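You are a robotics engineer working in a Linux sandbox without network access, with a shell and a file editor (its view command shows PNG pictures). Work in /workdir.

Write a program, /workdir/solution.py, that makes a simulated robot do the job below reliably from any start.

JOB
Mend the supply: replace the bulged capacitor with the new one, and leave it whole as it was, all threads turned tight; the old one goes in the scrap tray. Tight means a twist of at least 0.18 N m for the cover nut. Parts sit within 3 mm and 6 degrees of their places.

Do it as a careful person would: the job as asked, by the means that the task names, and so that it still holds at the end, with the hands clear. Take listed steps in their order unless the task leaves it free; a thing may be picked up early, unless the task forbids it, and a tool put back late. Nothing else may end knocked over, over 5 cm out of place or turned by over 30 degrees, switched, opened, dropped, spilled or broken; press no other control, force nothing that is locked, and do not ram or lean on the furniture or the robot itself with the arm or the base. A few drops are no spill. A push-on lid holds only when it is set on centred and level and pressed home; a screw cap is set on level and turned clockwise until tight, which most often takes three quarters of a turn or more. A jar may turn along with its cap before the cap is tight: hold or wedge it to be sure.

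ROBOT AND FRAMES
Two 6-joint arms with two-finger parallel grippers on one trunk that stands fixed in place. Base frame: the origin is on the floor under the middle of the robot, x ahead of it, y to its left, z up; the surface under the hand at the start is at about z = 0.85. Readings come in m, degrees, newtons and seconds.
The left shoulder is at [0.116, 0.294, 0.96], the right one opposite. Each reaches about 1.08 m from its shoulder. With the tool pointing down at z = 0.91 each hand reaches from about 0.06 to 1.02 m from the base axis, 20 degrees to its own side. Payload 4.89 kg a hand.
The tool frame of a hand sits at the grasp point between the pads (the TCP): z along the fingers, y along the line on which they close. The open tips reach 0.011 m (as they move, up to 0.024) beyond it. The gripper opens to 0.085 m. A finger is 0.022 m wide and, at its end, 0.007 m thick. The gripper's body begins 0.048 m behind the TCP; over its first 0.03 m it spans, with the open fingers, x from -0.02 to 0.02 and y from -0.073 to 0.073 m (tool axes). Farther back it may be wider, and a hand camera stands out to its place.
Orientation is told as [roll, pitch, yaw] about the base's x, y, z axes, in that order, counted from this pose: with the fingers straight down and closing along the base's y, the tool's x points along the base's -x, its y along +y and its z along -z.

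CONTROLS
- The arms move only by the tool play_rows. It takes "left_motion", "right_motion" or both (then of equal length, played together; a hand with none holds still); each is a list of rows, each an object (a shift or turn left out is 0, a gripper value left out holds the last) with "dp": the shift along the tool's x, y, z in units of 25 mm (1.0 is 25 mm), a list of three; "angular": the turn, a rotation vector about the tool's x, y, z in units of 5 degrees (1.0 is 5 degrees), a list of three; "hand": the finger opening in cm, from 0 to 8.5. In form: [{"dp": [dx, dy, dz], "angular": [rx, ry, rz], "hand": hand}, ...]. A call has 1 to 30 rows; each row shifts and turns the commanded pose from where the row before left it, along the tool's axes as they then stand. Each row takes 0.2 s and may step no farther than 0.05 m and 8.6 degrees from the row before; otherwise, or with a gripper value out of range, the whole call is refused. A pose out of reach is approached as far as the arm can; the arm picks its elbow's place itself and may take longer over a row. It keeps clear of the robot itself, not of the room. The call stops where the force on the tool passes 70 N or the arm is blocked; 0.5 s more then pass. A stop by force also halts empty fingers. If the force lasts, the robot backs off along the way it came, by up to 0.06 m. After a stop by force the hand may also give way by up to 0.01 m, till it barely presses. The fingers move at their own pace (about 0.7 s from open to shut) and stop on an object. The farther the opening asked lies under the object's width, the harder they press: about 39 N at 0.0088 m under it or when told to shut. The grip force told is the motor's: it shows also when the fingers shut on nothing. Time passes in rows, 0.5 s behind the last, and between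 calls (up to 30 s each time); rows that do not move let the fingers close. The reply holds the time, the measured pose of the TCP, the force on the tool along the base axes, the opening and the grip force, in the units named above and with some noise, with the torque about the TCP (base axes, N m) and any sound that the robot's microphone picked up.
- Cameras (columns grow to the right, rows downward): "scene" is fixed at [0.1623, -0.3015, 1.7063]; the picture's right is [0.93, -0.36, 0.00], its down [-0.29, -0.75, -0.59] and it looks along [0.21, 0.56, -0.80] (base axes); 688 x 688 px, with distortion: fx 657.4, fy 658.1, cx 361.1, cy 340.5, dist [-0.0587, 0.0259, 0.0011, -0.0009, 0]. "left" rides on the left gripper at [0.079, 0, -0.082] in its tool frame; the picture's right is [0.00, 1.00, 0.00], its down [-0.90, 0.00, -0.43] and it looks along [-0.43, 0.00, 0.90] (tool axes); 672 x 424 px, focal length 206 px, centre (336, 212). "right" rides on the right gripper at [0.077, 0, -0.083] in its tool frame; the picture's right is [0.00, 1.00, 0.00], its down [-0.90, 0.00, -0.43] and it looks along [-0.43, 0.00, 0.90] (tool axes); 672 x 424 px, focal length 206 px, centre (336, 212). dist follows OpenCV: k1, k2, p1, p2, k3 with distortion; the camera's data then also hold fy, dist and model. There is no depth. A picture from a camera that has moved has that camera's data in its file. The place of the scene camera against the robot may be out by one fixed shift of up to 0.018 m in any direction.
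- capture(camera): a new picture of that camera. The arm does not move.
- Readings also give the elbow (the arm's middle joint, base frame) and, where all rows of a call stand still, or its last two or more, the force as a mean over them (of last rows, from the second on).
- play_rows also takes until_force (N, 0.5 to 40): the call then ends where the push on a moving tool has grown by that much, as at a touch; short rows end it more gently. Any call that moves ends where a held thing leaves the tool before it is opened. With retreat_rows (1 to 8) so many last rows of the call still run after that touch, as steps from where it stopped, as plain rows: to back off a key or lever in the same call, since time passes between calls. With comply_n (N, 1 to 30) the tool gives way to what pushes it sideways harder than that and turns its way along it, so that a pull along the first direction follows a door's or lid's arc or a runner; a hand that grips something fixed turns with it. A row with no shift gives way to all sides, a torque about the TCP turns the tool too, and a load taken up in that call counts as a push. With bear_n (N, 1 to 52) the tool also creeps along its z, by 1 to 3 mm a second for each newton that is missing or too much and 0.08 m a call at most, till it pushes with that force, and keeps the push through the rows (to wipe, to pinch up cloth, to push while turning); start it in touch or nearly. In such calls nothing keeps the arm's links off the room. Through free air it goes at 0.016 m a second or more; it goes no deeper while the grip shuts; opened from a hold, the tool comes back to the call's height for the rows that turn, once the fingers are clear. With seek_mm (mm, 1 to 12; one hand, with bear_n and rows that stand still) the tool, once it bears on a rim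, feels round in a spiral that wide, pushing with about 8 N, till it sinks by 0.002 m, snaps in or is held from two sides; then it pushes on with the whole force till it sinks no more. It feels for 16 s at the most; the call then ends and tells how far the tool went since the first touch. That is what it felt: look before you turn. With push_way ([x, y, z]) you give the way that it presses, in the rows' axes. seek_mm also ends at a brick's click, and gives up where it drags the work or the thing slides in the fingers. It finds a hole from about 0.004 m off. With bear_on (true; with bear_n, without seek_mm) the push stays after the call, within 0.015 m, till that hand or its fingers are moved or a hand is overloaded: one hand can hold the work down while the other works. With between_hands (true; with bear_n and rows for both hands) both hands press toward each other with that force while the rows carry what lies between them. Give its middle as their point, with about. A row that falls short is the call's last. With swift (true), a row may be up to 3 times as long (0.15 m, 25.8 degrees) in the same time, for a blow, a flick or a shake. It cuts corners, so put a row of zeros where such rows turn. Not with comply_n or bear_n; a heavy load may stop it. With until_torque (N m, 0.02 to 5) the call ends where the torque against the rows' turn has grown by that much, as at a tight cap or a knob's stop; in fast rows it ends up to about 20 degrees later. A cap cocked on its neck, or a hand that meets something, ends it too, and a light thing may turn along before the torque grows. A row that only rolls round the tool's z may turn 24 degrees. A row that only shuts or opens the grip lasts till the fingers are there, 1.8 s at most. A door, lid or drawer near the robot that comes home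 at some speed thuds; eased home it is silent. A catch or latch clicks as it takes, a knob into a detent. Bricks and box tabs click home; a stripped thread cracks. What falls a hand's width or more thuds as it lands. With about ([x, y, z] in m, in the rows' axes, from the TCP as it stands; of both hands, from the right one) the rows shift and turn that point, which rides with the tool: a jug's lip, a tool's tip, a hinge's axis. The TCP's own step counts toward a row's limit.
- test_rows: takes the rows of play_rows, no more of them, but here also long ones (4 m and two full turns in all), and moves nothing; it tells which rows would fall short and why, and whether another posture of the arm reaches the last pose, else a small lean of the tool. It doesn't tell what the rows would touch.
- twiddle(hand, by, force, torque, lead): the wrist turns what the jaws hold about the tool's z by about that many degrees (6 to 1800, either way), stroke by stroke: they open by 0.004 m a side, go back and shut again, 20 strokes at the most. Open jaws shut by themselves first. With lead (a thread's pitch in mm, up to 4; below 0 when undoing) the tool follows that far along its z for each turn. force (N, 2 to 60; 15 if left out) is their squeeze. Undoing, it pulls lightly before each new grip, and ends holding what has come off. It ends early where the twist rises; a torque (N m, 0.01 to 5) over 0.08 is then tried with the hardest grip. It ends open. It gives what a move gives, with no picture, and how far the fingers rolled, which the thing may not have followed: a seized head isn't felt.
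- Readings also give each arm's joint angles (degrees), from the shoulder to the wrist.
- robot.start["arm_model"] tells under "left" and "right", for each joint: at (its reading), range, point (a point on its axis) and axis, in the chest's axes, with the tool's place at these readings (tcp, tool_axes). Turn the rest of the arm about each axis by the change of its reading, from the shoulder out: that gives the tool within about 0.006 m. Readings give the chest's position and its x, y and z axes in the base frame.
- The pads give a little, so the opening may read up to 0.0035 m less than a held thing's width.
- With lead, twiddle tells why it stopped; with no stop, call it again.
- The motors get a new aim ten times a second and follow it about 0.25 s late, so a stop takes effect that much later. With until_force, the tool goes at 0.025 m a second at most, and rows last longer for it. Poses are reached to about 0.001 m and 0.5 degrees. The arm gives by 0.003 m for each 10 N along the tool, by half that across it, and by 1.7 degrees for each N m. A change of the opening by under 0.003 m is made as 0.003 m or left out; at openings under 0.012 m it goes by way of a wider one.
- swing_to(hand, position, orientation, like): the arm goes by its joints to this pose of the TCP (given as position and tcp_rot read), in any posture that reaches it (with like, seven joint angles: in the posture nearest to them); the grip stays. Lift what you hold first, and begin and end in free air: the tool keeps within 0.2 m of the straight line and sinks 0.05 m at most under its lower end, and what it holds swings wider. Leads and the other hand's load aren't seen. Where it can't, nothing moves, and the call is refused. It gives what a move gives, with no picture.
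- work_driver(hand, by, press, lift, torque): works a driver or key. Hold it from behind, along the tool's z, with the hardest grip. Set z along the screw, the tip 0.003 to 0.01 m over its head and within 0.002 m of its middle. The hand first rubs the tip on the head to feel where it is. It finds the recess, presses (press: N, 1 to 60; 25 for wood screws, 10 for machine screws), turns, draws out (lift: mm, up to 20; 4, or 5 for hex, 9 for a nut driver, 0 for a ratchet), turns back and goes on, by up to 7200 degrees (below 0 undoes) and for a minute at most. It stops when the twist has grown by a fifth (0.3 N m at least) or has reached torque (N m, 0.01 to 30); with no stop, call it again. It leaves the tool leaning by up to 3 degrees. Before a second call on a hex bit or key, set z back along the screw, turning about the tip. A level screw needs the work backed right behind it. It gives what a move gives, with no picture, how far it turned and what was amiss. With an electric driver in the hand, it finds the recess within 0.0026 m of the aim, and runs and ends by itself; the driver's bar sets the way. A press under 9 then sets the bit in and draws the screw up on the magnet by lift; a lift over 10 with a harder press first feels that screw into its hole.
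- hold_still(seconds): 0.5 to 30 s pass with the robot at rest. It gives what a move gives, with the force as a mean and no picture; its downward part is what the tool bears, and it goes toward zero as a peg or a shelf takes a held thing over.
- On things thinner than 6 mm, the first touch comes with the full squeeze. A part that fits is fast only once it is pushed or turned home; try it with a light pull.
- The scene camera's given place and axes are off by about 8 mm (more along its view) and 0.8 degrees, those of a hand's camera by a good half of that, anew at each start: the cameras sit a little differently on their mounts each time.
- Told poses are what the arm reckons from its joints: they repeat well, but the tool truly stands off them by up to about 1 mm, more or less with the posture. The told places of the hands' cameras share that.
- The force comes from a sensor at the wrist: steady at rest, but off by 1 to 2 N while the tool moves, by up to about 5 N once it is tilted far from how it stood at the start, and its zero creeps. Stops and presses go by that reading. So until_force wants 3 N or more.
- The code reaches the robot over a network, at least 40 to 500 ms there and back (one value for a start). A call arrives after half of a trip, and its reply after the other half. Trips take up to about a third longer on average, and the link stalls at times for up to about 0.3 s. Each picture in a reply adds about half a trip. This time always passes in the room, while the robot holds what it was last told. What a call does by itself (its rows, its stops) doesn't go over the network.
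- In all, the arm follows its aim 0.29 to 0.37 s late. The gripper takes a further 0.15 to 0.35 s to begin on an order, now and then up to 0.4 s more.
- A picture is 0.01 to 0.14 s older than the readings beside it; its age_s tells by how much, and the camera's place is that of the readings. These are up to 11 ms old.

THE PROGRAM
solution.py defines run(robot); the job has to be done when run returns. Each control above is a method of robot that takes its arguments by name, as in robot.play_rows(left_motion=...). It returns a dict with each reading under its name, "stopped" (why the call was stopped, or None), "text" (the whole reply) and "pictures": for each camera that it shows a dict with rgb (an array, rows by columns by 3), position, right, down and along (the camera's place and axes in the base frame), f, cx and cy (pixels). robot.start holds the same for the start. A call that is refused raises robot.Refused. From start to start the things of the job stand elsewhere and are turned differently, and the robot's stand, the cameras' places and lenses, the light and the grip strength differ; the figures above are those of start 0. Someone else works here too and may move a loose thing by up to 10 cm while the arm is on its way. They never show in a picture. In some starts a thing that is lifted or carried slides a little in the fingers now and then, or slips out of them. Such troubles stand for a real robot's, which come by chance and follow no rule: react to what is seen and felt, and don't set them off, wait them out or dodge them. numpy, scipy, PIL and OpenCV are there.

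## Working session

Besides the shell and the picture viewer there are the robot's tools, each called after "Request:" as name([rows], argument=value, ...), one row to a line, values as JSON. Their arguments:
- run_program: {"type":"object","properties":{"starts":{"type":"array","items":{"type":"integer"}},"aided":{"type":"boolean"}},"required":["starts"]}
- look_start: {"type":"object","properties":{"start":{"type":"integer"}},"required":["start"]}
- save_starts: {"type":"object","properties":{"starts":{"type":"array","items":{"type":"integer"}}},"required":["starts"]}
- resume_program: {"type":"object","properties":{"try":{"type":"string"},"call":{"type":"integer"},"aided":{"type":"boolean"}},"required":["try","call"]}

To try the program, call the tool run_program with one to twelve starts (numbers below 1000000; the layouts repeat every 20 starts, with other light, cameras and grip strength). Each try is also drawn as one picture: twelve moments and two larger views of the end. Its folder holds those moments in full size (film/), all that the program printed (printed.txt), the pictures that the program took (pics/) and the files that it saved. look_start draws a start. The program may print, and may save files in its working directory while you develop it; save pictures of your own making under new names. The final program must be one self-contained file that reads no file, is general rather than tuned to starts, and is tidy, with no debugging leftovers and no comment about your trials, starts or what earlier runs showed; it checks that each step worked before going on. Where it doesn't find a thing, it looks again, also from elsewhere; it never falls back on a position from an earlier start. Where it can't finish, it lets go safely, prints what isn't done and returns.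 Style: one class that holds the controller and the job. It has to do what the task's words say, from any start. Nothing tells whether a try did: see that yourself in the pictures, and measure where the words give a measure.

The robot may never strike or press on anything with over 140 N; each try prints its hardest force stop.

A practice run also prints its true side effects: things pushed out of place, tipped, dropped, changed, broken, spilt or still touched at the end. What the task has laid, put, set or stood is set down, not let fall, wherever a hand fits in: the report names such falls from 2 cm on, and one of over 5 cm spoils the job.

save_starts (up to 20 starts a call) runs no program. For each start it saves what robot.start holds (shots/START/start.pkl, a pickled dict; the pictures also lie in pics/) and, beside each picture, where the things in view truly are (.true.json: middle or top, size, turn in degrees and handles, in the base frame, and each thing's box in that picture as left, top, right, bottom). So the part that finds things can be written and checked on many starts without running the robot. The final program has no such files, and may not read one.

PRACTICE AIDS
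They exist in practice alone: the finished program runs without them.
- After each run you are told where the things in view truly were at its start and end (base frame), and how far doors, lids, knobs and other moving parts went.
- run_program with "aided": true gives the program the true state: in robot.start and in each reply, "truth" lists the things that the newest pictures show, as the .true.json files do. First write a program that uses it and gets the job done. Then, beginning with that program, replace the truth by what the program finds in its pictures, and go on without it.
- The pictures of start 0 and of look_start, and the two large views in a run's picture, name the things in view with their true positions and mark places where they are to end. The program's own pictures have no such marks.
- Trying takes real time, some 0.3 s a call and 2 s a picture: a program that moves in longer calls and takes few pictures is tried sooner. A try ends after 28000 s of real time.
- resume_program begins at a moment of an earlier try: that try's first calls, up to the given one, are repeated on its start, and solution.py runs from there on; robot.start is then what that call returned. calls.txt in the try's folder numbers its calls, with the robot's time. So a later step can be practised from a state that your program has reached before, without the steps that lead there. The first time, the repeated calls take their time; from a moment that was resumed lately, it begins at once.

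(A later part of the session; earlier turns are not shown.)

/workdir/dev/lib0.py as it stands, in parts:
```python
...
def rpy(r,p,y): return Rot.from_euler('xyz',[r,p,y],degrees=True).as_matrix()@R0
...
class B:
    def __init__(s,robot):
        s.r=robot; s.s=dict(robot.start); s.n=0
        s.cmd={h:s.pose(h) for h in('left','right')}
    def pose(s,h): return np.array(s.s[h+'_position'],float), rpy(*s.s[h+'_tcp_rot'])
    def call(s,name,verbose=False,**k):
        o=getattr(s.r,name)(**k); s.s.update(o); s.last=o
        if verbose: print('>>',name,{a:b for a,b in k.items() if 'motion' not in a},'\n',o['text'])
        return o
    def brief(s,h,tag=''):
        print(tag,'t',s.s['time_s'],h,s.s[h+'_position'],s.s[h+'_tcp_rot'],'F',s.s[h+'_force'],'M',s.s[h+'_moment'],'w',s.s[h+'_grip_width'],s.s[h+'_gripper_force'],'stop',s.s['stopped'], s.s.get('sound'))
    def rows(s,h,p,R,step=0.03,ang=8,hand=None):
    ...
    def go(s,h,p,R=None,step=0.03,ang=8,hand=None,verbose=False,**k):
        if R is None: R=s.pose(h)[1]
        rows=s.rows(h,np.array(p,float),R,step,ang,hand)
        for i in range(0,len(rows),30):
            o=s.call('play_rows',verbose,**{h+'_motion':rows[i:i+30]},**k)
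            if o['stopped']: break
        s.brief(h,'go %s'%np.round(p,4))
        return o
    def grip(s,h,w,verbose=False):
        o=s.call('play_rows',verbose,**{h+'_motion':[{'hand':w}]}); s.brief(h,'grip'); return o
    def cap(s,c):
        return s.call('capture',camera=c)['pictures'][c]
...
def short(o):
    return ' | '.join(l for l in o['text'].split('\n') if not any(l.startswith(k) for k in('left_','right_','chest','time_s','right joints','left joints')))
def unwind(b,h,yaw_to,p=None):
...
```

Request:
resume_program(try="006_start8", call=168, aided=true)

```text
start 8: the program ran to its end; ended at 776 s after 90 calls; force stops 0; side effects: ps nut1 on the floor; ps nut2 on the floor; ps new is still touched; picture: runs/007_start8/film.png
truly, at the start (base frame, m): capacitor cover middle [0.466, 0.01, 0.908], turned -90.0 degrees; smoothing capacitor middle [0.466, 0.056, 0.89], turned -90.0 degrees; new capacitor middle [0.456, -0.234, 0.862], turned 175.0 degrees; smoothing capacitor middle [0.466, -0.036, 0.89], turned -90.0 degrees; cover nut middle [0.466, 0.092, 0.928], turned -90.0 degrees; cover nut middle [0.466, -0.072, 0.928], turned -90.0 degrees; bulged capacitor middle [0.466, 0.01, 0.89], turned -90.0 degrees; scrap tray top [0.463, 0.216, 0.854], turned -74.0 degrees; tester switch middle [0.655, -0.263, 0.908], slid to 0.0 (shut 0.0, open 0.014); print key middle [0.681, 0.285, 0.907], slid to -0.0 (shut 0.0, open 0.002); printer switch middle [0.683, 0.217, 0.913], slid to 0.0 (shut 0.0, open 0.014); tester start key middle [0.658, -0.215, 0.902], slid to -0.0 (shut 0.0, open 0.002); tester dial middle [0.718, -0.225, 0.909], turned to 0.0 degrees (shut 0.0, open 120.0); tester cover middle [0.664, -0.128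, 0.92], turned to -0.0 degrees (shut 0.0, open 100.0); printer lid middle [0.753, 0.25, 0.908], turned to -0.0 degrees (shut 0.0, open 100.0); small foam holder middle [0.566, -0.202, 0.86], turned -117.0 degrees
truly, at the end (base frame, m): capacitor cover middle [0.4, -0.4, 0.862], turned -90.0 degrees; smoothing capacitor middle [0.466, 0.056, 0.89], turned -90.0 degrees; new capacitor middle [0.466, 0.009, 0.901], turned 91.0 degrees; smoothing capacitor middle [0.466, -0.036, 0.89], turned -90.0 degrees; bulged capacitor middle [0.464, 0.216, 0.877], turned -90.0 degrees; scrap tray top [0.463, 0.216, 0.854], turned -74.0 degrees; parts scale tare button middle [0.639, -0.005, 0.869], slid to -0.0 (shut 0.0, open 0.002); scrap tray middle [0.463, 0.216, 0.863], turned -74.0 degrees; tester cover middle [0.664, -0.128, 0.92], turned to -0.0 degrees (shut 0.0, open 100.0); small foam holder middle [0.566, -0.202, 0.86], turned -117.0 degrees; parts scale middle [0.725, 0.05, 0.859], turned -90.0 degrees; tester start key middle [0.658, -0.215, 0.902], slid to -0.0 (shut 0.0, open 0.002); printer switch middle [0.683, 0.217, 0.913], slid to 0.0 (shut 0.0, open 0.014); tester switch middle [0.655, -0.263, 0.908], slid to 0.0 (shut 0.0, open 0.014); capacitor tester middle [0.71, -0.19, 0.9], turned -90.0 degrees; tester dial middle [0.718, -0.225, 0.909], turned to 0.0 degrees (shut 0.0, open 120.0)
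truly, parts that move: tester switch slides from 0 (shut) to 14 (open) mm: 0 at the start, 0 to 0 on the way, 0 at the end; print key slides from 0 (shut) to 2 (open) mm: -0 at the start, -0 to -0 on the way, -0 at the end; printer switch slides from 0 (shut) to 14 (open) mm: 0 at the start, 0 to 0 on the way, 0 at the end; tester start key slides from 0 (shut) to 2 (open) mm: -0 at the start, -0 to -0 on the way, -0 at the end; tester dial turns from 0 (shut) to 120 (open) degrees: 0 at the start, 0 to 0 on the way, 0 at the end; tester cover turns from 0 (shut) to 100 (open) degrees: -0 at the start, -0 to -0 on the way, -0 at the end; printer lid turns from 0 (shut) to 100 (open) degrees: -0 at the start, -0 to -0 on the way, -0 at the end; parts scale tare button slides from 0 (shut) to 2 (open) mm: -0 at the start, -0 to -0 on the way, -0 at the end
he tool got None
    e tool got
(-3, 0, 0) t 725.5 left [0.4633, 0.0098, 0.9265] [-0.1, -0.3, 90.1] F [0.0, -0.3, -0.2] M [0.03, 0.03, -0.01] w 0.0248 42.8 stop stopped in row 8 (left hand): the force on the tool changed by as much as was asked; the commanded pose now lies on the row's line, as far along as the tool got None
    e tool got
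(0, 0, 5) t 731.7 left [0.4666, 0.0097, 0.9263] [-0.1, -0.3, 95.1] F [-0.1, -0.1, 0.7] M [0.03, 0.02, 0.0] w 0.0248 42.7 stop stopped in row 9 (left hand): the force on the tool changed by as much as was asked; the commanded pose now lies on the row's line, as far along as the tool got None
    e tool got
(0, 0, -5) t 737.8 left [0.4663, 0.0104, 0.9263] [0.4, 0.0, 84.9] F [-0.3, -0.3, 0.1] M [0.03, -0.01, 0.01] w 0.0248 42.9 stop stopped in row 8 (left hand): the force on the tool changed by as much as was asked; the commanded pose now lies on the row's line, as far along as the tool got None
    e tool got
(0, 0, 10) t 744.1 left [0.4657, 0.0093, 0.9265] [-0.2, 0.3, 100.1] F [0.2, 0.1, 0.6] M [-0.04, 0.04, 0.03] w 0.0248 42.5 stop stopped in row 9 (left hand): the force on the tool changed by as much as was asked; the commanded pose now lies on the row's line, as far along as the tool got None
    e tool got
(0, 0, -10) t 750.3 left [0.4667, 0.0093, 0.9264] [0.0, -0.2, 80.1] F [-0.2, 0.2, 0.2] M [-0.07, -0.03, 0.01] w 0.0248 42.8 stop stopped in row 8 (left hand): the force on the tool changed by as much as was asked; the commanded pose now lies on the row's line, as far along as the tool got None
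    e tool got
(0, 0, 20) t 756.9 left [0.466, 0.0105, 0.9263] [-0.1, -0.1, 110.0] F [0.5, -0.2, -0.6] M [0.03, 0.07, 0.02] w 0.0248 42.8 stop stopped in row 8 (left hand): the force on the tool changed by as much as was asked; the commanded pose now lies on the row's line, as far along as the tool got None
    e tool got
(0, 0, -20) t 763.7 left [0.4663, 0.0096, 0.9263] [0.2, 0.1, 69.8] F [0.1, -0.3, 0.6] M [0.01, 0.01, 0.03] w 0.0248 42.6 stop stopped in row 8 (left hand): the force on the tool changed by as much as was asked; the commanded pose now lies on the row's line, as far along as the tool got None
    e tool got
(0, 0, -180) t 773.9 left [0.4662, 0.0103, 0.9263] [0.0, -0.1, -89.9] F [0.5, -0.3, 0.5] M [0.0, 0.08, 0.01] w 0.0248 42.7 stop stopped in row 9 (left hand): the force on the tool changed by as much as was asked; the commanded pose now lies on the row's line, as far along as the tool got None
    e tool got
```

```bash
cd /workdir; cut -c1-125 runs/007_start8/printed.txt | grep '[a-z]'
```

```text
go [ 0.4598 -0.3178  1.0071] t 635.0 right [0.4599, -0.3182, 1.0068] [-0.1, -45.1, 89.8] F [-0.2, 0.6, -0.9] M [0.03, 0.01, -
go [ 0.45 -0.4   1.1 ] t 638.6 right [0.4503, -0.3994, 1.1008] [-0.1, 0.0, 0.0] F [0.6, 0.2, -0.2] M [-0.03, 0.11, -0.01] w 0
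go [ 0.46 -0.18  1.01] t 640.7 left [0.4588, -0.1796, 1.0102] [-0.3, 0.1, 90.1] F [-0.1, -0.4, -0.7] M [0.05, 0.02, -0.01] w 
go [0.466 0.01  1.   ] t 643.1 left [0.4656, 0.0096, 1.0002] [-0.2, -0.2, 90.1] F [0.2, 0.1, 0.2] M [-0.04, 0.04, -0.01] w 0.
go [0.466 0.01  0.932] t 646.0 left [0.4658, 0.0095, 0.9328] [0.3, -0.1, 90.1] F [-0.4, -0.1, -0.2] M [-0.01, -0.05, 0.02] w 
(0, 0, 0) t 652.3 left [0.4668, 0.01, 0.9259] [-0.4, 0.3, 90.1] F [1.2, -0.5, -1.1] M [0.03, 0.08, 0.0] w 0.0248 43.2 stop st
    he tool got
(0, 1, 0) t 658.5 left [0.4663, 0.0114, 0.9266] [-0.2, -0.2, 90.1] F [0.1, -0.5, 0.7] M [0.05, 0.01, 0.03] w 0.0248 42.5 stop
    e tool got
(0, -1, 0) t 664.6 left [0.466, 0.0095, 0.9257] [-0.3, -0.1, 89.6] F [0.1, -1.0, -0.9] M [0.07, -0.06, 0.03] w 0.0248 42.9 st
    e tool got
(0, 2, 0) t 670.5 left [0.4663, 0.0122, 0.9267] [-0.2, -0.1, 90.1] F [-0.3, -0.1, 0.6] M [0.01, 0.01, 0.0] w 0.0248 43.1 stop
    e tool got
(0, -2, 0) t 676.5 left [0.4663, 0.0089, 0.9256] [-0.4, 0.2, 90.1] F [0.8, -0.7, -0.6] M [0.08, 0.03, 0.0] w 0.0248 43.1 stop
    e tool got
(0, 3, 0) t 682.7 left [0.466, 0.0132, 0.9265] [0.1, 0.4, 89.6] F [0.2, -0.9, 0.0] M [0.11, 0.01, 0.04] w 0.0248 42.6 stop st
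    e tool got
(0, -3, 0) t 688.8 left [0.466, 0.007, 0.9256] [0.2, -0.1, 90.1] F [0.0, -0.8, -0.2] M [0.07, -0.02, -0.03] w 0.0248 42.8 sto
    e tool got
(1, 0, 0) t 694.9 left [0.4669, 0.0105, 0.9265] [-0.1, -0.2, 90.3] F [0.2, -0.5, 0.7] M [0.02, 0.04, 0.01] w 0.0248 42.5 stop
    e tool got
(-1, 0, 0) t 701.0 left [0.4649, 0.0098, 0.9265] [-0.2, 0.3, 89.8] F [0.1, -0.4, 0.6] M [0.06, 0.03, 0.02] w 0.0248 42.6 stop
    e tool got
(2, 0, 0) t 707.1 left [0.4679, 0.0104, 0.9264] [0.4, 0.0, 89.8] F [-0.2, -0.1, 0.3] M [0.02, 0.03, 0.01] w 0.0248 42.5 stop 
    e tool got
(-2, 0, 0) t 713.3 left [0.4636, 0.01, 0.9264] [-0.2, 0.3, 89.8] F [0.1, 0.1, 0.3] M [-0.04, 0.03, 0.0] w 0.0248 42.8 stop st
    e tool got
(3, 0, 0) t 719.5 left [0.4687, 0.0096, 0.9265] [-0.1, -0.1, 89.8] F [0.0, -0.5, 0.0] M [0.01, 0.03, 0.01] w 0.0248 43.0 stop
    e tool got
(-3, 0, 0) t 725.5 left [0.4633, 0.0098, 0.9265] [-0.1, -0.3, 90.1] F [0.0, -0.3, -0.2] M [0.03, 0.03, -0.01] w 0.0248 42.8 s
    e tool got
(0, 0, 5) t 731.7 left [0.4666, 0.0097, 0.9263] [-0.1, -0.3, 95.1] F [-0.1, -0.1, 0.7] M [0.03, 0.02, 0.0] w 0.0248 42.7 stop
    e tool got
(0, 0, -5) t 737.8 left [0.4663, 0.0104, 0.9263] [0.4, 0.0, 84.9] F [-0.3, -0.3, 0.1] M [0.03, -0.01, 0.01] w 0.0248 42.9 sto
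    e tool got
(0, 0, 10) t 744.1 left [0.4657, 0.0093, 0.9265] [-0.2, 0.3, 100.1] F [0.2, 0.1, 0.6] M [-0.04, 0.04, 0.03] w 0.0248 42.5 sto
    e tool got
(0, 0, -10) t 750.3 left [0.4667, 0.0093, 0.9264] [0.0, -0.2, 80.1] F [-0.2, 0.2, 0.2] M [-0.07, -0.03, 0.01] w 0.0248 42.8 s
    e tool got
(0, 0, 20) t 756.9 left [0.466, 0.0105, 0.9263] [-0.1, -0.1, 110.0] F [0.5, -0.2, -0.6] M [0.03, 0.07, 0.02] w 0.0248 42.8 st
    e tool got
(0, 0, -20) t 763.7 left [0.4663, 0.0096, 0.9263] [0.2, 0.1, 69.8] F [0.1, -0.3, 0.6] M [0.01, 0.01, 0.03] w 0.0248 42.6 stop
    e tool got
(0, 0, -180) t 773.9 left [0.4662, 0.0103, 0.9263] [0.0, -0.1, -89.9] F [0.5, -0.3, 0.5] M [0.0, 0.08, 0.01] w 0.0248 42.7 st
    e tool got
```

```bash
cd /workdir; sed -i "s/'stop',s.s\['stopped'\], s.s.get('sound'))/'stop',str(s.s['stopped'])[:30], s.last.get('heard',''))/; s/s.s=dict(robot.start); s.n=0/s.s=dict(robot.start); s.n=0; s.last={}/" dev/lib0.py; tail -1 runs/007_start8/calls.txt; cat dev/lib0.py > solution.py; cat >> solution.py <<'E'
def run(robot):
    o=robot.hold_still(seconds=0.5); robot.start.update(o)
    b=B(robot); h='right'; l='left'
    S=np.array([0.466,0.009,0.0])
    br=b.brief; b.brief=lambda *a,**k:None
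    for dx,dy,yw,seek in [(0,0,0,0),(0,1.5,0,0),(0,-1.5,0,0),(1.5,0,0,0),(-1.5,0,0,0),(0,0,6,0),(0,0,-6,0),(0,0,12,0),(0,0,-12,0),(0,3,0,4),(3,0,0,4),(-2,-2,8,4),(0,0,20,4),(0,0,-180,0)]:
        q=S+[dx/1000,dy/1000,0]
        b.go(l,q+[0,0,0.931],rpy(0,0,90+yw/2))
        b.go(l,q+[0,0,0.931],rpy(0,0,90+yw))
        o=b.go(l,q+[0,0,0.915],rpy(0,0,90+yw),step=0.001,until_force=4)
        br(l,str((dx,dy,yw,seek)))
        if seek: o=b.call('play_rows',left_motion=[{}]*10,bear_n=25,seek_mm=seek)
        else: o=b.call('play_rows',left_motion=[{}]*15,bear_n=25)
        br(l,'   push'); print('   ',short(o))
        p,R=b.pose(l); o=b.go(l,[p[0],p[1],0.938],R,step=0.002); br(l,'   out')
    b.cap(l)
E
```

```text
258 775.5 s capture
```

Request:
resume_program(try="007_start8", call=258)

```text
start 8: the program ran to its end; ended at 1014 s after 72 calls; force stops 0; side effects: ps nut1 on the floor; ps nut2 on the floor; ps new is still touched; picture: runs/008_start8/film.png
truly, at the start (base frame, m): capacitor cover middle [0.466, 0.01, 0.908], turned -90.0 degrees; smoothing capacitor middle [0.466, 0.056, 0.89], turned -90.0 degrees; new capacitor middle [0.456, -0.234, 0.862], turned 175.0 degrees; smoothing capacitor middle [0.466, -0.036, 0.89], turned -90.0 degrees; cover nut middle [0.466, 0.092, 0.928], turned -90.0 degrees; cover nut middle [0.466, -0.072, 0.928], turned -90.0 degrees; bulged capacitor middle [0.466, 0.01, 0.89], turned -90.0 degrees; scrap tray top [0.463, 0.216, 0.854], turned -74.0 degrees; tester switch middle [0.655, -0.263, 0.908], slid to 0.0 (shut 0.0, open 0.014); print key middle [0.681, 0.285, 0.907], slid to -0.0 (shut 0.0, open 0.002); printer switch middle [0.683, 0.217, 0.913], slid to 0.0 (shut 0.0,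 open 0.014); tester start key middle [0.658, -0.215, 0.902], slid to -0.0 (shut 0.0, open 0.002); tester dial middle [0.718, -0.225, 0.909], turned to 0.0 degrees (shut 0.0, open 120.0); tester cover middle [0.664, -0.128, 0.92], turned to -0.0 degrees (shut 0.0, open 100.0); printer lid middle [0.753, 0.25, 0.908], turned to -0.0 degrees (shut 0.0, open 100.0); small foam holder middle [0.566, -0.202, 0.86], turned -117.0 degrees
truly, at the end (base frame, m): capacitor cover middle [0.4, -0.4, 0.862], turned -90.0 degrees; smoothing capacitor middle [0.466, 0.056, 0.89], turned -90.0 degrees; new capacitor middle [0.465, 0.002, 0.905], turned 109.0 degrees; smoothing capacitor middle [0.466, -0.036, 0.89], turned -90.0 degrees; bulged capacitor middle [0.464, 0.216, 0.877], turned -90.0 degrees; scrap tray top [0.463, 0.216, 0.854], turned -74.0 degrees; parts scale tare button middle [0.639, -0.005, 0.869], slid to -0.0 (shut 0.0, open 0.002); scrap tray middle [0.463, 0.216, 0.863], turned -74.0 degrees; tester cover middle [0.664, -0.128, 0.92], turned to -0.0 degrees (shut 0.0, open 100.0); small foam holder middle [0.566, -0.202, 0.86], turned -117.0 degrees; parts scale middle [0.725, 0.05, 0.859], turned -90.0 degrees; tester start key middle [0.658, -0.215, 0.902], slid to -0.0 (shut 0.0, open 0.002); printer switch middle [0.683, 0.217, 0.913], slid to 0.0 (shut 0.0, open 0.014); tester switch middle [0.655, -0.263, 0.908], slid to 0.0 (shut 0.0, open 0.014); capacitor tester middle [0.71, -0.19, 0.9], turned -90.0 degrees; tester dial middle [0.718, -0.225, 0.909], turned to 0.0 degrees (shut 0.0, open 120.0)
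truly, parts that move: tester switch slides from 0 (shut) to 14 (open) mm: 0 at the start, 0 to 0 on the way, 0 at the end; print key slides from 0 (shut) to 2 (open) mm: -0 at the start, -0 to -0 on the way, -0 at the end; printer switch slides from 0 (shut) to 14 (open) mm: 0 at the start, 0 to 0 on the way, 0 at the end; tester start key slides from 0 (shut) to 2 (open) mm: -0 at the start, -0 to -0 on the way, -0 at the end; tester dial turns from 0 (shut) to 120 (open) degrees: 0 at the start, 0 to 0 on the way, 0 at the end; tester cover turns from 0 (shut) to 100 (open) degrees: -0 at the start, -0 to -0 on the way, -0 at the end; printer lid turns from 0 (shut) to 100 (open) degrees: -0 at the start, -0 to -0 on the way, -0 at the end; parts scale tare button slides from 0 (shut) to 2 (open) mm: -0 at the start, -0 to -0 on the way, -0 at the end
2] w 0.0248 43.1 stop None 
(0, 3, 0, 4) t 895.1 left [0.466, 0.0123, 0.9194] [0.0, 0.1, 89.9] F [0.2, -0.7, 0.4] M [0.11, 0.09, 0.02] w 0.0248 43.0 stop stopped in row 15 (left hand): 
   push t 912.7 left [0.4658, 0.0121, 0.9187] [-0.4, -0.3, 89.5] F [-0.6, -2.2, 6.5] M [0.03, 0.21, 0.01] w 0.0248 42.5 stop None 
    the left tool went since the first touch: [-0.0003, -0.0002, -0.0008]
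   out t 915.7 left [0.4646, 0.0129, 0.9339] [-0.4, -0.3, 90.0] F [0.6, -1.1, -1.0] M [0.13, 0.1, 0.02] w 0.0248 42.8 stop None 
(3, 0, 0, 4) t 921.9 left [0.4692, 0.0087, 0.9188] [-0.1, 0.3, 90.0] F [0.4, -0.8, 0.3] M [0.09, 0.07, 0.02] w 0.0248 42.7 stop stopped in row 15 (left hand): 
   push t 939.5 left [0.4711, 0.0105, 0.9166] [0.4, -0.3, 90.1] F [-3.2, 3.3, 7.2] M [0.36, 0.2, 0.05] w 0.0248 42.2 stop None 
    the left tool went since the first touch: [0.002, 0.0016, -0.0021]
   out t 942.7 left [0.472, 0.01, 0.9347] [0.2, 0.2, 90.1] F [0.3, -0.9, -1.2] M [0.12, 0.07, 0.01] w 0.0248 42.4 stop None 
(-2, -2, 8, 4) t 949.2 left [0.4652, 0.0073, 0.9168] [0.3, -0.4, 98.4] F [0.2, -0.8, 2.4] M [0.14, 0.1, 0.02] w 0.0248 42.9 stop None 
   push t 966.7 left [0.4648, 0.0072, 0.9154] [0.0, 0.0, 97.5] F [-0.8, -2.2, 5.8] M [0.12, 0.06, 0.03] w 0.0244 43.1 stop None 
    the left tool went since the first touch: [-0.0004, 0.0, -0.0013]
   out t 970.1 left [0.4652, 0.0074, 0.9351] [0.1, -0.1, 98.4] F [0.3, -0.6, -1.2] M [0.08, 0.09, 0.02] w 0.0244 43.1 stop None 
(0, 0, 20, 4) t 976.9 left [0.4664, 0.0088, 0.9154] [0.0, -0.1, 109.9] F [0.9, -0.4, 0.1] M [0.01, 0.09, 0.0] w 0.0244 42.6 stop None 
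   push t 990.8 left [0.4664, 0.0155, 0.9095] [0.8, -5.5, 110.8] F [0.1, -0.9, 0.6] M [0.21, 0.01, -0.04] w 0.0244 42.4 stop stopped in row 10 (left hand): 
    the left tool went since the first touch: [0.0002, 0.0069, -0.0059] | stopped in row 10 (left hand): it sank and bears again, or is held from two sides; the commanded pose is now the measured one
   out t 994.8 left [0.4667, 0.0159, 0.9382] [0.9, -5.3, 110.8] F [0.1, -0.7, -1.1] M [0.07, 0.05, -0.02] w 0.0244 42.8 stop None 
(0, 0, -180, 0) t 1006.5 left [0.4655, 0.0091, 0.9152] [0.0, -0.1, -90.1] F [0.3, -0.8, -0.8] M [0.1, 0.07, 0.01] w 0.0244 42.4 stop None 
   push t 1010.5 left [0.4654, 0.0096, 0.9144] [0.1, -0.6, -90.2] F [-4.2, 4.2, 24.4] M [-0.12, 0.3, -0.05] w 0.0244 42.8 stop None 
    
   out t 1013.8 left [0.4656, 0.0095, 0.9269] [-0.1, -0.1, -90.2] F [0.2, -1.1, -1.0] M [0.12, 0.06, -0.01] w 0.0244 42.9 stop None
```

```bash
cd /workdir; cut -c1-260 runs/008_start8/printed.txt | grep '[a-z]'
```

```text
(0, 0, 0, 0) t 786.6 left [0.4668, 0.0081, 0.9255] [0.0, -0.2, 90.0] F [0.2, 0.0, -1.1] M [-0.03, 0.03, -0.03] w 0.0248 43.1 stop stopped in row 9 (left hand):  
   push t 790.6 left [0.4669, 0.0085, 0.9196] [-0.1, 0.0, 89.9] F [-4.6, 3.9, 25.5] M [0.02, 0.18, -0.05] w 0.0248 42.7 stop None snap
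    heard: snap
   out t 793.7 left [0.4666, 0.0085, 0.9224] [0.0, -0.1, 89.9] F [0.2, -1.3, -14.2] M [-0.05, 0.05, -0.04] w 0.0248 42.7 stop None 
(0, 1.5, 0, 0) t 798.7 left [0.4662, 0.0106, 0.9263] [0.0, -0.2, 90.1] F [0.3, -0.6, 0.1] M [0.07, 0.05, -0.01] w 0.0248 42.5 stop stopped in row 9 (left hand):  
   push t 802.7 left [0.466, 0.01, 0.9259] [-0.2, 0.4, 90.0] F [-2.3, -0.1, 25.1] M [0.16, 0.22, 0.04] w 0.0248 42.7 stop None 
   out t 805.1 left [0.4656, 0.0109, 0.9272] [0.0, 0.3, 90.0] F [-0.1, -0.4, -0.8] M [0.04, 0.03, 0.02] w 0.0248 42.8 stop None 
(0, -1.5, 0, 0) t 809.9 left [0.4654, 0.0075, 0.9256] [0.0, 0.3, 90.0] F [0.9, -0.9, -0.8] M [0.07, 0.07, -0.02] w 0.0248 42.8 stop stopped in row 8 (left hand):  
   push t 813.9 left [0.4666, 0.0069, 0.9198] [-0.1, 0.1, 89.8] F [-4.0, 1.5, 24.6] M [0.06, 0.14, -0.05] w 0.0248 42.4 stop None snap
    heard: snap
   out t 817.0 left [0.4662, 0.0067, 0.9206] [-0.3, 0.2, 89.7] F [4.6, -1.6, -14.9] M [-0.08, -0.23, -0.03] w 0.0248 42.8 stop None 
(1.5, 0, 0, 0) t 822.1 left [0.4676, 0.0088, 0.926] [-0.2, -0.3, 90.2] F [0.2, -0.3, 0.0] M [0.06, 0.03, 0.03] w 0.0248 42.7 stop stopped in row 9 (left hand):  
   push t 826.1 left [0.4677, 0.0083, 0.9257] [-0.2, 0.5, 90.2] F [-3.0, 0.0, 24.5] M [0.15, 0.09, 0.02] w 0.0248 42.8 stop None 
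   out t 828.5 left [0.4674, 0.009, 0.9267] [-0.1, 0.0, 90.2] F [1.0, -0.9, -0.5] M [0.14, 0.15, 0.01] w 0.0248 42.7 stop None 
(-1.5, 0, 0, 0) t 833.8 left [0.465, 0.009, 0.9256] [0.3, 0.1, 90.1] F [0.5, -1.0, -0.1] M [0.12, 0.1, 0.0] w 0.0248 42.8 stop stopped in row 10 (left hand): 
   push t 837.8 left [0.4648, 0.0077, 0.9252] [-0.1, 0.0, 90.1] F [-2.9, -0.5, 25.0] M [0.2, 0.25, -0.01] w 0.0248 42.7 stop None 
   out t 840.2 left [0.4648, 0.0086, 0.926] [0.1, 0.0, 90.1] F [1.2, -0.7, -1.0] M [0.08, 0.19, 0.02] w 0.0248 42.0 stop None 
(0, 0, 6, 0) t 845.3 left [0.4656, 0.0088, 0.9252] [-0.1, 0.0, 95.9] F [0.8, -0.8, 0.7] M [0.06, 0.11, 0.0] w 0.0248 43.2 stop stopped in row 10 (left hand): 
   push t 849.3 left [0.4657, 0.0079, 0.9248] [-0.2, 0.2, 95.9] F [-2.3, -2.6, 25.5] M [0.15, 0.34, 0.0] w 0.0248 43.2 stop None 
   out t 851.7 left [0.4654, 0.0089, 0.9262] [-0.1, -0.1, 95.9] F [0.5, -0.3, -1.0] M [0.02, 0.09, 0.01] w 0.0248 43.3 stop None 
(0, 0, -6, 0) t 857.1 left [0.4655, 0.009, 0.9247] [-0.2, -0.1, 84.2] F [0.5, -0.3, 0.1] M [0.03, 0.08, 0.04] w 0.0248 42.8 stop stopped in row 10 (left hand): 
   push t 861.2 left [0.4656, 0.0069, 0.9242] [-0.1, 0.0, 84.3] F [-5.7, -1.6, 24.4] M [0.15, 0.28, 0.08] w 0.0248 43.2 stop None 
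   out t 863.6 left [0.4655, 0.0086, 0.9266] [-0.2, -0.1, 84.2] F [0.3, -0.5, -0.6] M [0.08, 0.09, 0.01] w 0.0248 42.9 stop None 
(0, 0, 12, 0) t 869.0 left [0.4664, 0.0084, 0.924] [0.1, 0.1, 101.7] F [0.8, -0.9, 0.7] M [0.09, 0.12, 0.02] w 0.0248 43.0 stop stopped in row 10 (left hand): 
   push t 873.0 left [0.4671, 0.006, 0.9228] [0.1, 0.6, 101.7] F [-1.6, -6.2, 25.7] M [0.1, 0.23, 0.04] w 0.0248 42.8 stop None 
   out t 875.6 left [0.4664, 0.0087, 0.9263] [0.1, 0.1, 101.7] F [0.2, -1.0, -0.6] M [0.11, 0.04, 0.0] w 0.0248 42.6 stop None 
(0, 0, -12, 0) t 881.8 left [0.4657, 0.0097, 0.9225] [-0.3, 0.1, 78.0] F [0.8, -0.7, 0.3] M [0.1, 0.1, 0.01] w 0.0248 42.4 stop stopped in row 13 (left hand): 
   push t 885.8 left [0.4651, 0.0061, 0.9194] [-0.4, 0.5, 78.1] F [-4.5, -7.8, 24.8] M [0.13, 0.26, 0.08] w 0.0248 43.0 stop None 
   out t 888.8 left [0.4657, 0.0098, 0.9274] [0.0, 0.1, 78.1] F [0.6, -1.1, -0.3] M [0.15, 0.11, -0.02] w 0.0248 43.1 stop None 
(0, 3, 0, 4) t 895.1 left [0.466, 0.0123, 0.9194] [0.0, 0.1, 89.9] F [0.2, -0.7, 0.4] M [0.11, 0.09, 0.02] w 0.0248 43.0 stop stopped in row 15 (left hand): 
   push t 912.7 left [0.4658, 0.0121, 0.9187] [-0.4, -0.3, 89.5] F [-0.6, -2.2, 6.5] M [0.03, 0.21, 0.01] w 0.0248 42.5 stop None 
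    the left tool went since the first touch: [-0.0003, -0.0002, -0.0008]
   out t 915.7 left [0.4646, 0.0129, 0.9339] [-0.4, -0.3, 90.0] F [0.6, -1.1, -1.0] M [0.13, 0.1, 0.02] w 0.0248 42.8 stop None 
(3, 0, 0, 4) t 921.9 left [0.4692, 0.0087, 0.9188] [-0.1, 0.3, 90.0] F [0.4, -0.8, 0.3] M [0.09, 0.07, 0.02] w 0.0248 42.7 stop stopped in row 15 (left hand): 
   push t 939.5 left [0.4711, 0.0105, 0.9166] [0.4, -0.3, 90.1] F [-3.2, 3.3, 7.2] M [0.36, 0.2, 0.05] w 0.0248 42.2 stop None 
    the left tool went since the first touch: [0.002, 0.0016, -0.0021]
   out t 942.7 left [0.472, 0.01, 0.9347] [0.2, 0.2, 90.1] F [0.3, -0.9, -1.2] M [0.12, 0.07, 0.01] w 0.0248 42.4 stop None 
(-2, -2, 8, 4) t 949.2 left [0.4652, 0.0073, 0.9168] [0.3, -0.4, 98.4] F [0.2, -0.8, 2.4] M [0.14, 0.1, 0.02] w 0.0248 42.9 stop None 
   push t 966.7 left [0.4648, 0.0072, 0.9154] [0.0, 0.0, 97.5] F [-0.8, -2.2, 5.8] M [0.12, 0.06, 0.03] w 0.0244 43.1 stop None 
    the left tool went since the first touch: [-0.0004, 0.0, -0.0013]
   out t 970.1 left [0.4652, 0.0074, 0.9351] [0.1, -0.1, 98.4] F [0.3, -0.6, -1.2] M [0.08, 0.09, 0.02] w 0.0244 43.1 stop None 
(0, 0, 20, 4) t 976.9 left [0.4664, 0.0088, 0.9154] [0.0, -0.1, 109.9] F [0.9, -0.4, 0.1] M [0.01, 0.09, 0.0] w 0.0244 42.6 stop None 
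   push t 990.8 left [0.4664, 0.0155, 0.9095] [0.8, -5.5, 110.8] F [0.1, -0.9, 0.6] M [0.21, 0.01, -0.04] w 0.0244 42.4 stop stopped in row 10 (left hand): 
    the left tool went since the first touch: [0.0002, 0.0069, -0.0059] | stopped in row 10 (left hand): it sank and bears again, or is held from two sides; the commanded pose is now the measured one
   out t 994.8 left [0.4667, 0.0159, 0.9382] [0.9, -5.3, 110.8] F [0.1, -0.7, -1.1] M [0.07, 0.05, -0.02] w 0.0244 42.8 stop None 
(0, 0, -180, 0) t 1006.5 left [0.4655, 0.0091, 0.9152] [0.0, -0.1, -90.1] F [0.3, -0.8, -0.8] M [0.1, 0.07, 0.01] w 0.0244 42.4 stop None 
   push t 1010.5 left [0.4654, 0.0096, 0.9144] [0.1, -0.6, -90.2] F [-4.2, 4.2, 24.4] M [-0.12, 0.3, -0.05] w 0.0244 42.8 stop None 
   out t 1013.8 left [0.4656, 0.0095, 0.9269] [-0.1, -0.1, -90.2] F [0.2, -1.1, -1.0] M [0.12, 0.06, -0.01] w 0.0244 42.9 stop None 
```

```bash
cd /workdir; cat >> dev/lib0.py <<'E'
def fine(b,h,p,R,n=4,tol=0.00025,log=False):
    for i in range(n):
        q,Q=b.pose(h); e=q-p; a=np.degrees(Rot.from_matrix(Q@R.T).as_rotvec())
        if log: print('    err',np.round(e*1000,1),np.round(a,1))
        if np.linalg.norm(e)<tol and np.abs(a).max()<0.3: break
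        b.call('play_rows',**{h+'_motion':b.rows(h,p,R)})
E
cat dev/lib0.py > solution.py; cat >> solution.py <<'E'
def run(robot):
    o=robot.hold_still(seconds=0.5); robot.start.update(o)
    b=B(robot); h='right'; l='left'
    S=np.array([0.4662,0.0085,0.0])
    br=b.brief; b.brief=lambda *a,**k:None
    for k,(dx,dy,yw) in enumerate([(0,0,0),(0,0,4),(0,0,-4),(0,0,7),(0,0,-7),(0,0,10),(0,0,-10),(0,0,15),(0,0,-15),(1,0,0),(-1,0,0),(1.5,0,0),(-1.5,0,0),(2,0,0),(-2,0,0),(0,-2,0),(0,-3,0),(0,2,0),(0,0,-180)]):
        q=S+[dx/1000,dy/1000,0]
        if yw<-90: b.go(l,q+[0,0,0.929],rpy(0,0,90+yw/2))
        b.go(l,q+[0,0,0.929],rpy(0,0,90+yw))
        fine(b,l,q+[0,0,0.929],rpy(0,0,90+yw),log=k<4,n=5)
        p0=b.pose(l)[0]
        o=b.call('play_rows',left_motion=[{'dp':[0,0,0.04]}]*10,until_force=4)
        br(l,str((dx,dy,yw))+str(np.round((p0-S)[:2]*1000,1)))
        p,R=b.pose(l); b.go(l,[p[0],p[1],0.930],R)
E
```

```text
(no output)
```

Request:
resume_program(try="007_start8", call=176)

```text
start 8: the program ran to its end; ended at 856 s after 154 calls; force stops 0; side effects: ps nut1 on the floor; ps nut2 on the floor; ps new is still touched; picture: runs/009_start8/film.png
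truly, at the start (base frame, m): capacitor cover middle [0.466, 0.01, 0.908], turned -90.0 degrees; smoothing capacitor middle [0.466, 0.056, 0.89], turned -90.0 degrees; new capacitor middle [0.456, -0.234, 0.862], turned 175.0 degrees; smoothing capacitor middle [0.466, -0.036, 0.89], turned -90.0 degrees; cover nut middle [0.466, 0.092, 0.928], turned -90.0 degrees; cover nut middle [0.466, -0.072, 0.928], turned -90.0 degrees; bulged capacitor middle [0.466, 0.01, 0.89], turned -90.0 degrees; scrap tray top [0.463, 0.216, 0.854], turned -74.0 degrees; tester switch middle [0.655, -0.263, 0.908], slid to 0.0 (shut 0.0, open 0.014); print key middle [0.681, 0.285, 0.907], slid to -0.0 (shut 0.0, open 0.002); printer switch middle [0.683, 0.217, 0.913], slid to 0.0 (shut 0.0, open 0.014); tester start key middle [0.658, -0.215, 0.902], slid to -0.0 (shut 0.0, open 0.002); tester dial middle [0.718, -0.225, 0.909], turned to 0.0 degrees (shut 0.0, open 120.0); tester cover middle [0.664, -0.128, 0.92], turned to -0.0 degrees (shut 0.0, open 100.0); printer lid middle [0.753, 0.25, 0.908], turned to -0.0 degrees (shut 0.0, open 100.0); small foam holder middle [0.566, -0.202, 0.86], turned -117.0 degrees
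truly, at the end (base frame, m): capacitor cover middle [0.4, -0.4, 0.862], turned -90.0 degrees; smoothing capacitor middle [0.466, 0.056, 0.89], turned -90.0 degrees; new capacitor middle [0.466, 0.009, 0.901], turned 88.0 degrees; smoothing capacitor middle [0.466, -0.036, 0.89], turned -90.0 degrees; bulged capacitor middle [0.464, 0.216, 0.877], turned -90.0 degrees; scrap tray top [0.463, 0.216, 0.854], turned -74.0 degrees; parts scale tare button middle [0.639, -0.005, 0.869], slid to -0.0 (shut 0.0, open 0.002); scrap tray middle [0.463, 0.216, 0.863], turned -74.0 degrees; tester cover middle [0.664, -0.128, 0.92], turned to -0.0 degrees (shut 0.0, open 100.0); small foam holder middle [0.566, -0.202, 0.86], turned -117.0 degrees; parts scale middle [0.725, 0.05, 0.859], turned -90.0 degrees; tester start key middle [0.658, -0.215, 0.902], slid to -0.0 (shut 0.0, open 0.002); printer switch middle [0.683, 0.217, 0.913], slid to 0.0 (shut 0.0, open 0.014); tester switch middle [0.655, -0.263, 0.908], slid to 0.0 (shut 0.0, open 0.014); capacitor tester middle [0.71, -0.19, 0.9], turned -90.0 degrees; tester dial middle [0.718, -0.225, 0.909], turned to 0.0 degrees (shut 0.0, open 120.0)
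truly, parts that move: tester switch slides from 0 (shut) to 14 (open) mm: 0 at the start, 0 to 0 on the way, 0 at the end; print key slides from 0 (shut) to 2 (open) mm: -0 at the start, -0 to -0 on the way, -0 at the end; printer switch slides from 0 (shut) to 14 (open) mm: 0 at the start, 0 to 0 on the way, 0 at the end; tester start key slides from 0 (shut) to 2 (open) mm: -0 at the start, -0 to -0 on the way, -0 at the end; tester dial turns from 0 (shut) to 120 (open) degrees: 0 at the start, 0 to 0 on the way, 0 at the end; tester cover turns from 0 (shut) to 100 (open) degrees: -0 at the start, -0 to -0 on the way, -0 at the end; printer lid turns from 0 (shut) to 100 (open) degrees: -0 at the start, -0 to -0 on the way, -0 at the end; parts scale tare button slides from 0 (shut) to 2 (open) mm: -0 at the start, -0 to -0 on the way, -0 at the end
0.4661, 0.0081, 0.9273] [0.0, -0.1, 83.2] F [0.3, -0.1, -0.4] M [-0.04, 0.04, 0.12] w 0.0248 42.8 stop stopped in row 5 (left hand):  
(0, 0, 10)[ 0.1 -0.6] t 709.3 left [0.4664, 0.0084, 0.9259] [0.0, 0.0, 100.1] F [0.1, -0.1, -0.2] M [0.02, 0.0, 0.02] w 0.0248 43.0 stop stopped in row 6 (left hand):  
(0, 0, -10)[ 0.2 -0.8] t 720.2 left [0.4665, 0.0079, 0.9261] [0.0, -0.1, 79.9] F [0.1, -0.4, 0.5] M [0.01, 0.03, 0.03] w 0.0248 42.7 stop stopped in row 6 (left hand):  
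(0, 0, 15)[0.4 0.6] t 731.3 left [0.4669, 0.0092, 0.9261] [0.0, 0.0, 105.0] F [0.2, -0.6, -0.2] M [0.06, 0.01, 0.01] w 0.0248 42.6 stop stopped in row 6 (left hand):  
(0, 0, -15)[-0.5  0.7] t 742.4 left [0.4657, 0.0088, 0.9262] [-0.1, 0.0, 75.2] F [0.3, -0.5, 0.5] M [0.01, 0.05, 0.03] w 0.0248 42.7 stop stopped in row 7 (left hand):  
(1, 0, 0)[0.6 0.7] t 753.3 left [0.467, 0.0095, 0.9252] [-0.1, 0.0, 89.8] F [0.7, -0.4, -0.8] M [0.02, 0.0, 0.08] w 0.0248 43.0 stop stopped in row 8 (left hand):  
(-1, 0, 0)[-1.9 -0.1] t 763.8 left [0.4642, 0.0084, 0.9262] [-0.1, 0.0, 89.7] F [0.6, -0.3, 0.4] M [0.02, 0.12, 0.03] w 0.0248 43.1 stop stopped in row 7 (left hand):  
(1.5, 0, 0)[ 1.  -0.3] t 774.8 left [0.4673, 0.0084, 0.9253] [-0.1, 0.1, 89.7] F [0.9, -0.5, -1.4] M [0.02, 0.06, 0.02] w 0.0248 42.4 stop stopped in row 7 (left hand):  
(-1.5, 0, 0)[-1.8 -0.6] t 785.1 left [0.4643, 0.0081, 0.9262] [-0.1, 0.1, 90.2] F [0.4, -0.3, 0.4] M [0.03, 0.04, -0.02] w 0.0248 42.6 stop stopped in row 6 (left hand):  
(2, 0, 0)[1.9 0.6] t 795.5 left [0.4687, 0.0087, 0.926] [0.1, -0.4, 89.7] F [0.1, -0.3, 0.6] M [0.0, 0.05, 0.07] w 0.0248 42.5 stop stopped in row 7 (left hand):  
(-2, 0, 0)[-1.9  0. ] t 806.0 left [0.4645, 0.0084, 0.9262] [0.0, -0.2, 90.3] F [0.0, -0.4, 0.3] M [0.03, 0.01, 0.0] w 0.0248 43.2 stop stopped in row 6 (left hand):  
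(0, -2, 0)[-0.4 -1.9] t 816.6 left [0.4656, 0.0068, 0.9261] [-0.2, 0.0, 89.9] F [-0.1, -0.2, -0.2] M [-0.02, -0.01, 0.0] w 0.0248 43.0 stop stopped in row 7 (left hand):  
(0, -3, 0)[ 0.1 -2.2] t 827.2 left [0.4662, 0.0058, 0.926] [0.2, 0.2, 89.9] F [0.1, -0.7, 0.1] M [0.06, 0.04, 0.01] w 0.0248 43.1 stop stopped in row 7 (left hand):  
(0, 2, 0)[-0.6  1.6] t 837.9 left [0.4655, 0.0102, 0.9254] [-0.1, 0.0, 90.0] F [1.0, -0.6, -0.1] M [0.03, 0.11, 0.03] w 0.0248 42.8 stop stopped in row 7 (left hand):  
(0, 0, -180)[-0.2 -0.1] t 854.1 left [0.4663, 0.0088, 0.9257] [0.0, 0.0, -90.2] F [1.0, -0.8, 0.1] M [0.08, 0.07, 0.07] w 0.0248 42.8 stop stopped in row 7 (left hand):
```

```bash
cd /workdir; cut -c1-125 runs/009_start8/printed.txt | grep '[a-z]'
```

```text
    err [ 0.1 -0.2 -0.4] [0.1 0.3 0.1]
    err [-0.3  1.1 -0.1] [-0.3 -0.3  0.1]
    err [ 0.3 -0.5  0.1] [ 0.   0.1 -0.3]
    err [-0.7  0.1 -0.3] [ 0.  -0.2  0.1]
    err [ 0.4  0.6 -0.3] [ 0.  -0.1  0.1]
(0, 0, 0)[-0.4 -0.8] t 657.1 left [0.4661, 0.0077, 0.9266] [0.3, 0.1, 90.1] F [0.0, -0.6, -0.2] M [0.03, 0.02, 0.03] w 0.0248
    err [-0.3  0.1 -0.1] [ 0.  -0.1 -0.3]
    err [-0.3  0.1 -0.1] [ 0.  -0.1  0.2]
    err [ 0.8 -0.5 -0.1] [ 0.  -0.1  0.2]
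    err [-0.5  0.3 -0.1] [ 0.  -0.1 -0.3]
    err [0.5 0.4 0.1] [-0.1  0.4  0.2]
(0, 0, 4)[-0.6  0. ] t 667.4 left [0.466, 0.0082, 0.9274] [-0.1, 0.0, 93.6] F [0.6, 0.5, 0.3] M [-0.05, 0.09, -0.04] w 0.0248
    err [-0.2 -0.5  0.1] [ 0.5 -0.   0.1]
    err [0.5 0.7 0.1] [-0.  -0.2  0.2]
    err [ 0.1 -0.4 -0.2] [-0.2  0.3 -0.3]
    err [-0.5  0.6 -0.1] [-0.  -0.2  0.1]
    err [-0.2 -0.4 -0.1] [-0.  -0.2  0.2]
(0, 0, -4)[-0.1 -0.3] t 677.7 left [0.4664, 0.0083, 0.9277] [0.3, 0.2, 85.8] F [0.3, 0.3, 0.6] M [-0.01, 0.04, 0.09] w 0.0248
    err [0.  0.2 0.5] [-0.1 -0.   0.2]
    err [0.  0.2 0.4] [ 0.3  0.1 -0.2]
    err [ 0.   0.4 -0.8] [-0.3 -0.  -0.1]
    err [ 0.6 -0.5  0.3] [0.2 0.  0.4]
    err [-0.4  0.3  0.2] [ 0.2  0.  -0.1]
(0, 0, 7)[-0.4  0.5] t 688.1 left [0.4659, 0.0089, 0.9277] [-0.1, 0.3, 96.9] F [-0.1, 0.2, -0.1] M [-0.02, 0.02, -0.01] w 0.0
(0, 0, -7)[-0.2 -0.8] t 698.5 left [0.4661, 0.0081, 0.9273] [0.0, -0.1, 83.2] F [0.3, -0.1, -0.4] M [-0.04, 0.04, 0.12] w 0.0
(0, 0, 10)[ 0.1 -0.6] t 709.3 left [0.4664, 0.0084, 0.9259] [0.0, 0.0, 100.1] F [0.1, -0.1, -0.2] M [0.02, 0.0, 0.02] w 0.024
(0, 0, -10)[ 0.2 -0.8] t 720.2 left [0.4665, 0.0079, 0.9261] [0.0, -0.1, 79.9] F [0.1, -0.4, 0.5] M [0.01, 0.03, 0.03] w 0.02
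(0, 0, 15)[0.4 0.6] t 731.3 left [0.4669, 0.0092, 0.9261] [0.0, 0.0, 105.0] F [0.2, -0.6, -0.2] M [0.06, 0.01, 0.01] w 0.0248
(0, 0, -15)[-0.5  0.7] t 742.4 left [0.4657, 0.0088, 0.9262] [-0.1, 0.0, 75.2] F [0.3, -0.5, 0.5] M [0.01, 0.05, 0.03] w 0.02
(1, 0, 0)[0.6 0.7] t 753.3 left [0.467, 0.0095, 0.9252] [-0.1, 0.0, 89.8] F [0.7, -0.4, -0.8] M [0.02, 0.0, 0.08] w 0.0248 43
(-1, 0, 0)[-1.9 -0.1] t 763.8 left [0.4642, 0.0084, 0.9262] [-0.1, 0.0, 89.7] F [0.6, -0.3, 0.4] M [0.02, 0.12, 0.03] w 0.024
(1.5, 0, 0)[ 1.  -0.3] t 774.8 left [0.4673, 0.0084, 0.9253] [-0.1, 0.1, 89.7] F [0.9, -0.5, -1.4] M [0.02, 0.06, 0.02] w 0.0
(-1.5, 0, 0)[-1.8 -0.6] t 785.1 left [0.4643, 0.0081, 0.9262] [-0.1, 0.1, 90.2] F [0.4, -0.3, 0.4] M [0.03, 0.04, -0.02] w 0.
(2, 0, 0)[1.9 0.6] t 795.5 left [0.4687, 0.0087, 0.926] [0.1, -0.4, 89.7] F [0.1, -0.3, 0.6] M [0.0, 0.05, 0.07] w 0.0248 42.
(-2, 0, 0)[-1.9  0. ] t 806.0 left [0.4645, 0.0084, 0.9262] [0.0, -0.2, 90.3] F [0.0, -0.4, 0.3] M [0.03, 0.01, 0.0] w 0.0248
(0, -2, 0)[-0.4 -1.9] t 816.6 left [0.4656, 0.0068, 0.9261] [-0.2, 0.0, 89.9] F [-0.1, -0.2, -0.2] M [-0.02, -0.01, 0.0] w 0.
(0, -3, 0)[ 0.1 -2.2] t 827.2 left [0.4662, 0.0058, 0.926] [0.2, 0.2, 89.9] F [0.1, -0.7, 0.1] M [0.06, 0.04, 0.01] w 0.0248 
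(0, 2, 0)[-0.6  1.6] t 837.9 left [0.4655, 0.0102, 0.9254] [-0.1, 0.0, 90.0] F [1.0, -0.6, -0.1] M [0.03, 0.11, 0.03] w 0.024
(0, 0, -180)[-0.2 -0.1] t 854.1 left [0.4663, 0.0088, 0.9257] [0.0, 0.0, -90.2] F [1.0, -0.8, 0.1] M [0.08, 0.07, 0.07] w 0.0
```

```bash
cd /workdir; cat dev/lib0.py > solution.py; cat >> solution.py <<'E'
def run(robot):
    o=robot.hold_still(seconds=0.5); robot.start.update(o)
    b=B(robot); h='right'
    S=np.array([0.4662,-0.0724,0.0])
    unwind(b,h,0)
    br=b.brief; b.brief=lambda *a,**k:None
    for k,(dx,dy) in enumerate([(6,0),(0,3),(0,2),(0,-2),(2,0),(-2,0),(0,1),(0,-1),(0,0)]):
        q=S+[dx/1000,dy/1000,0]
        b.go(h,q+[0,0,0.966],rpy(0,0,0))
        o=b.call('play_rows',right_motion=[{'dp':[0,0,0.04]}]*20,until_force=4)
        br(h,str((dx,dy))); print(short(o)[190:])
        if k<8:
            p,R=b.pose(h); b.go(h,[p[0],p[1],0.968],R); br(h,'  up')
    b.brief=br
    for k in range(6):
        o=b.call('twiddle',hand=h,by=1800,force=30,lead=0.7,torque=0.25); print(short(o)); b.brief(h)
        print([t['centre'] for t in b.s['truth'] if 'nut' in t['name']])
        b.cap(h)
        print([(t['centre'],t['yaw']) for t in b.s['truth'] if 'nut' in t['name']])
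        if o['stopped']: break
    b.grip(h,0)
    for k in range(8):
        o=b.call('play_rows',right_motion=[{'angular':[0,0,0.2]}]+[{}]*3); b.brief(h); print(short(o))
        if abs(b.s['right_moment'][2])>0.3: break
    b.grip(h,4)
E
```

```text
(no output)
```

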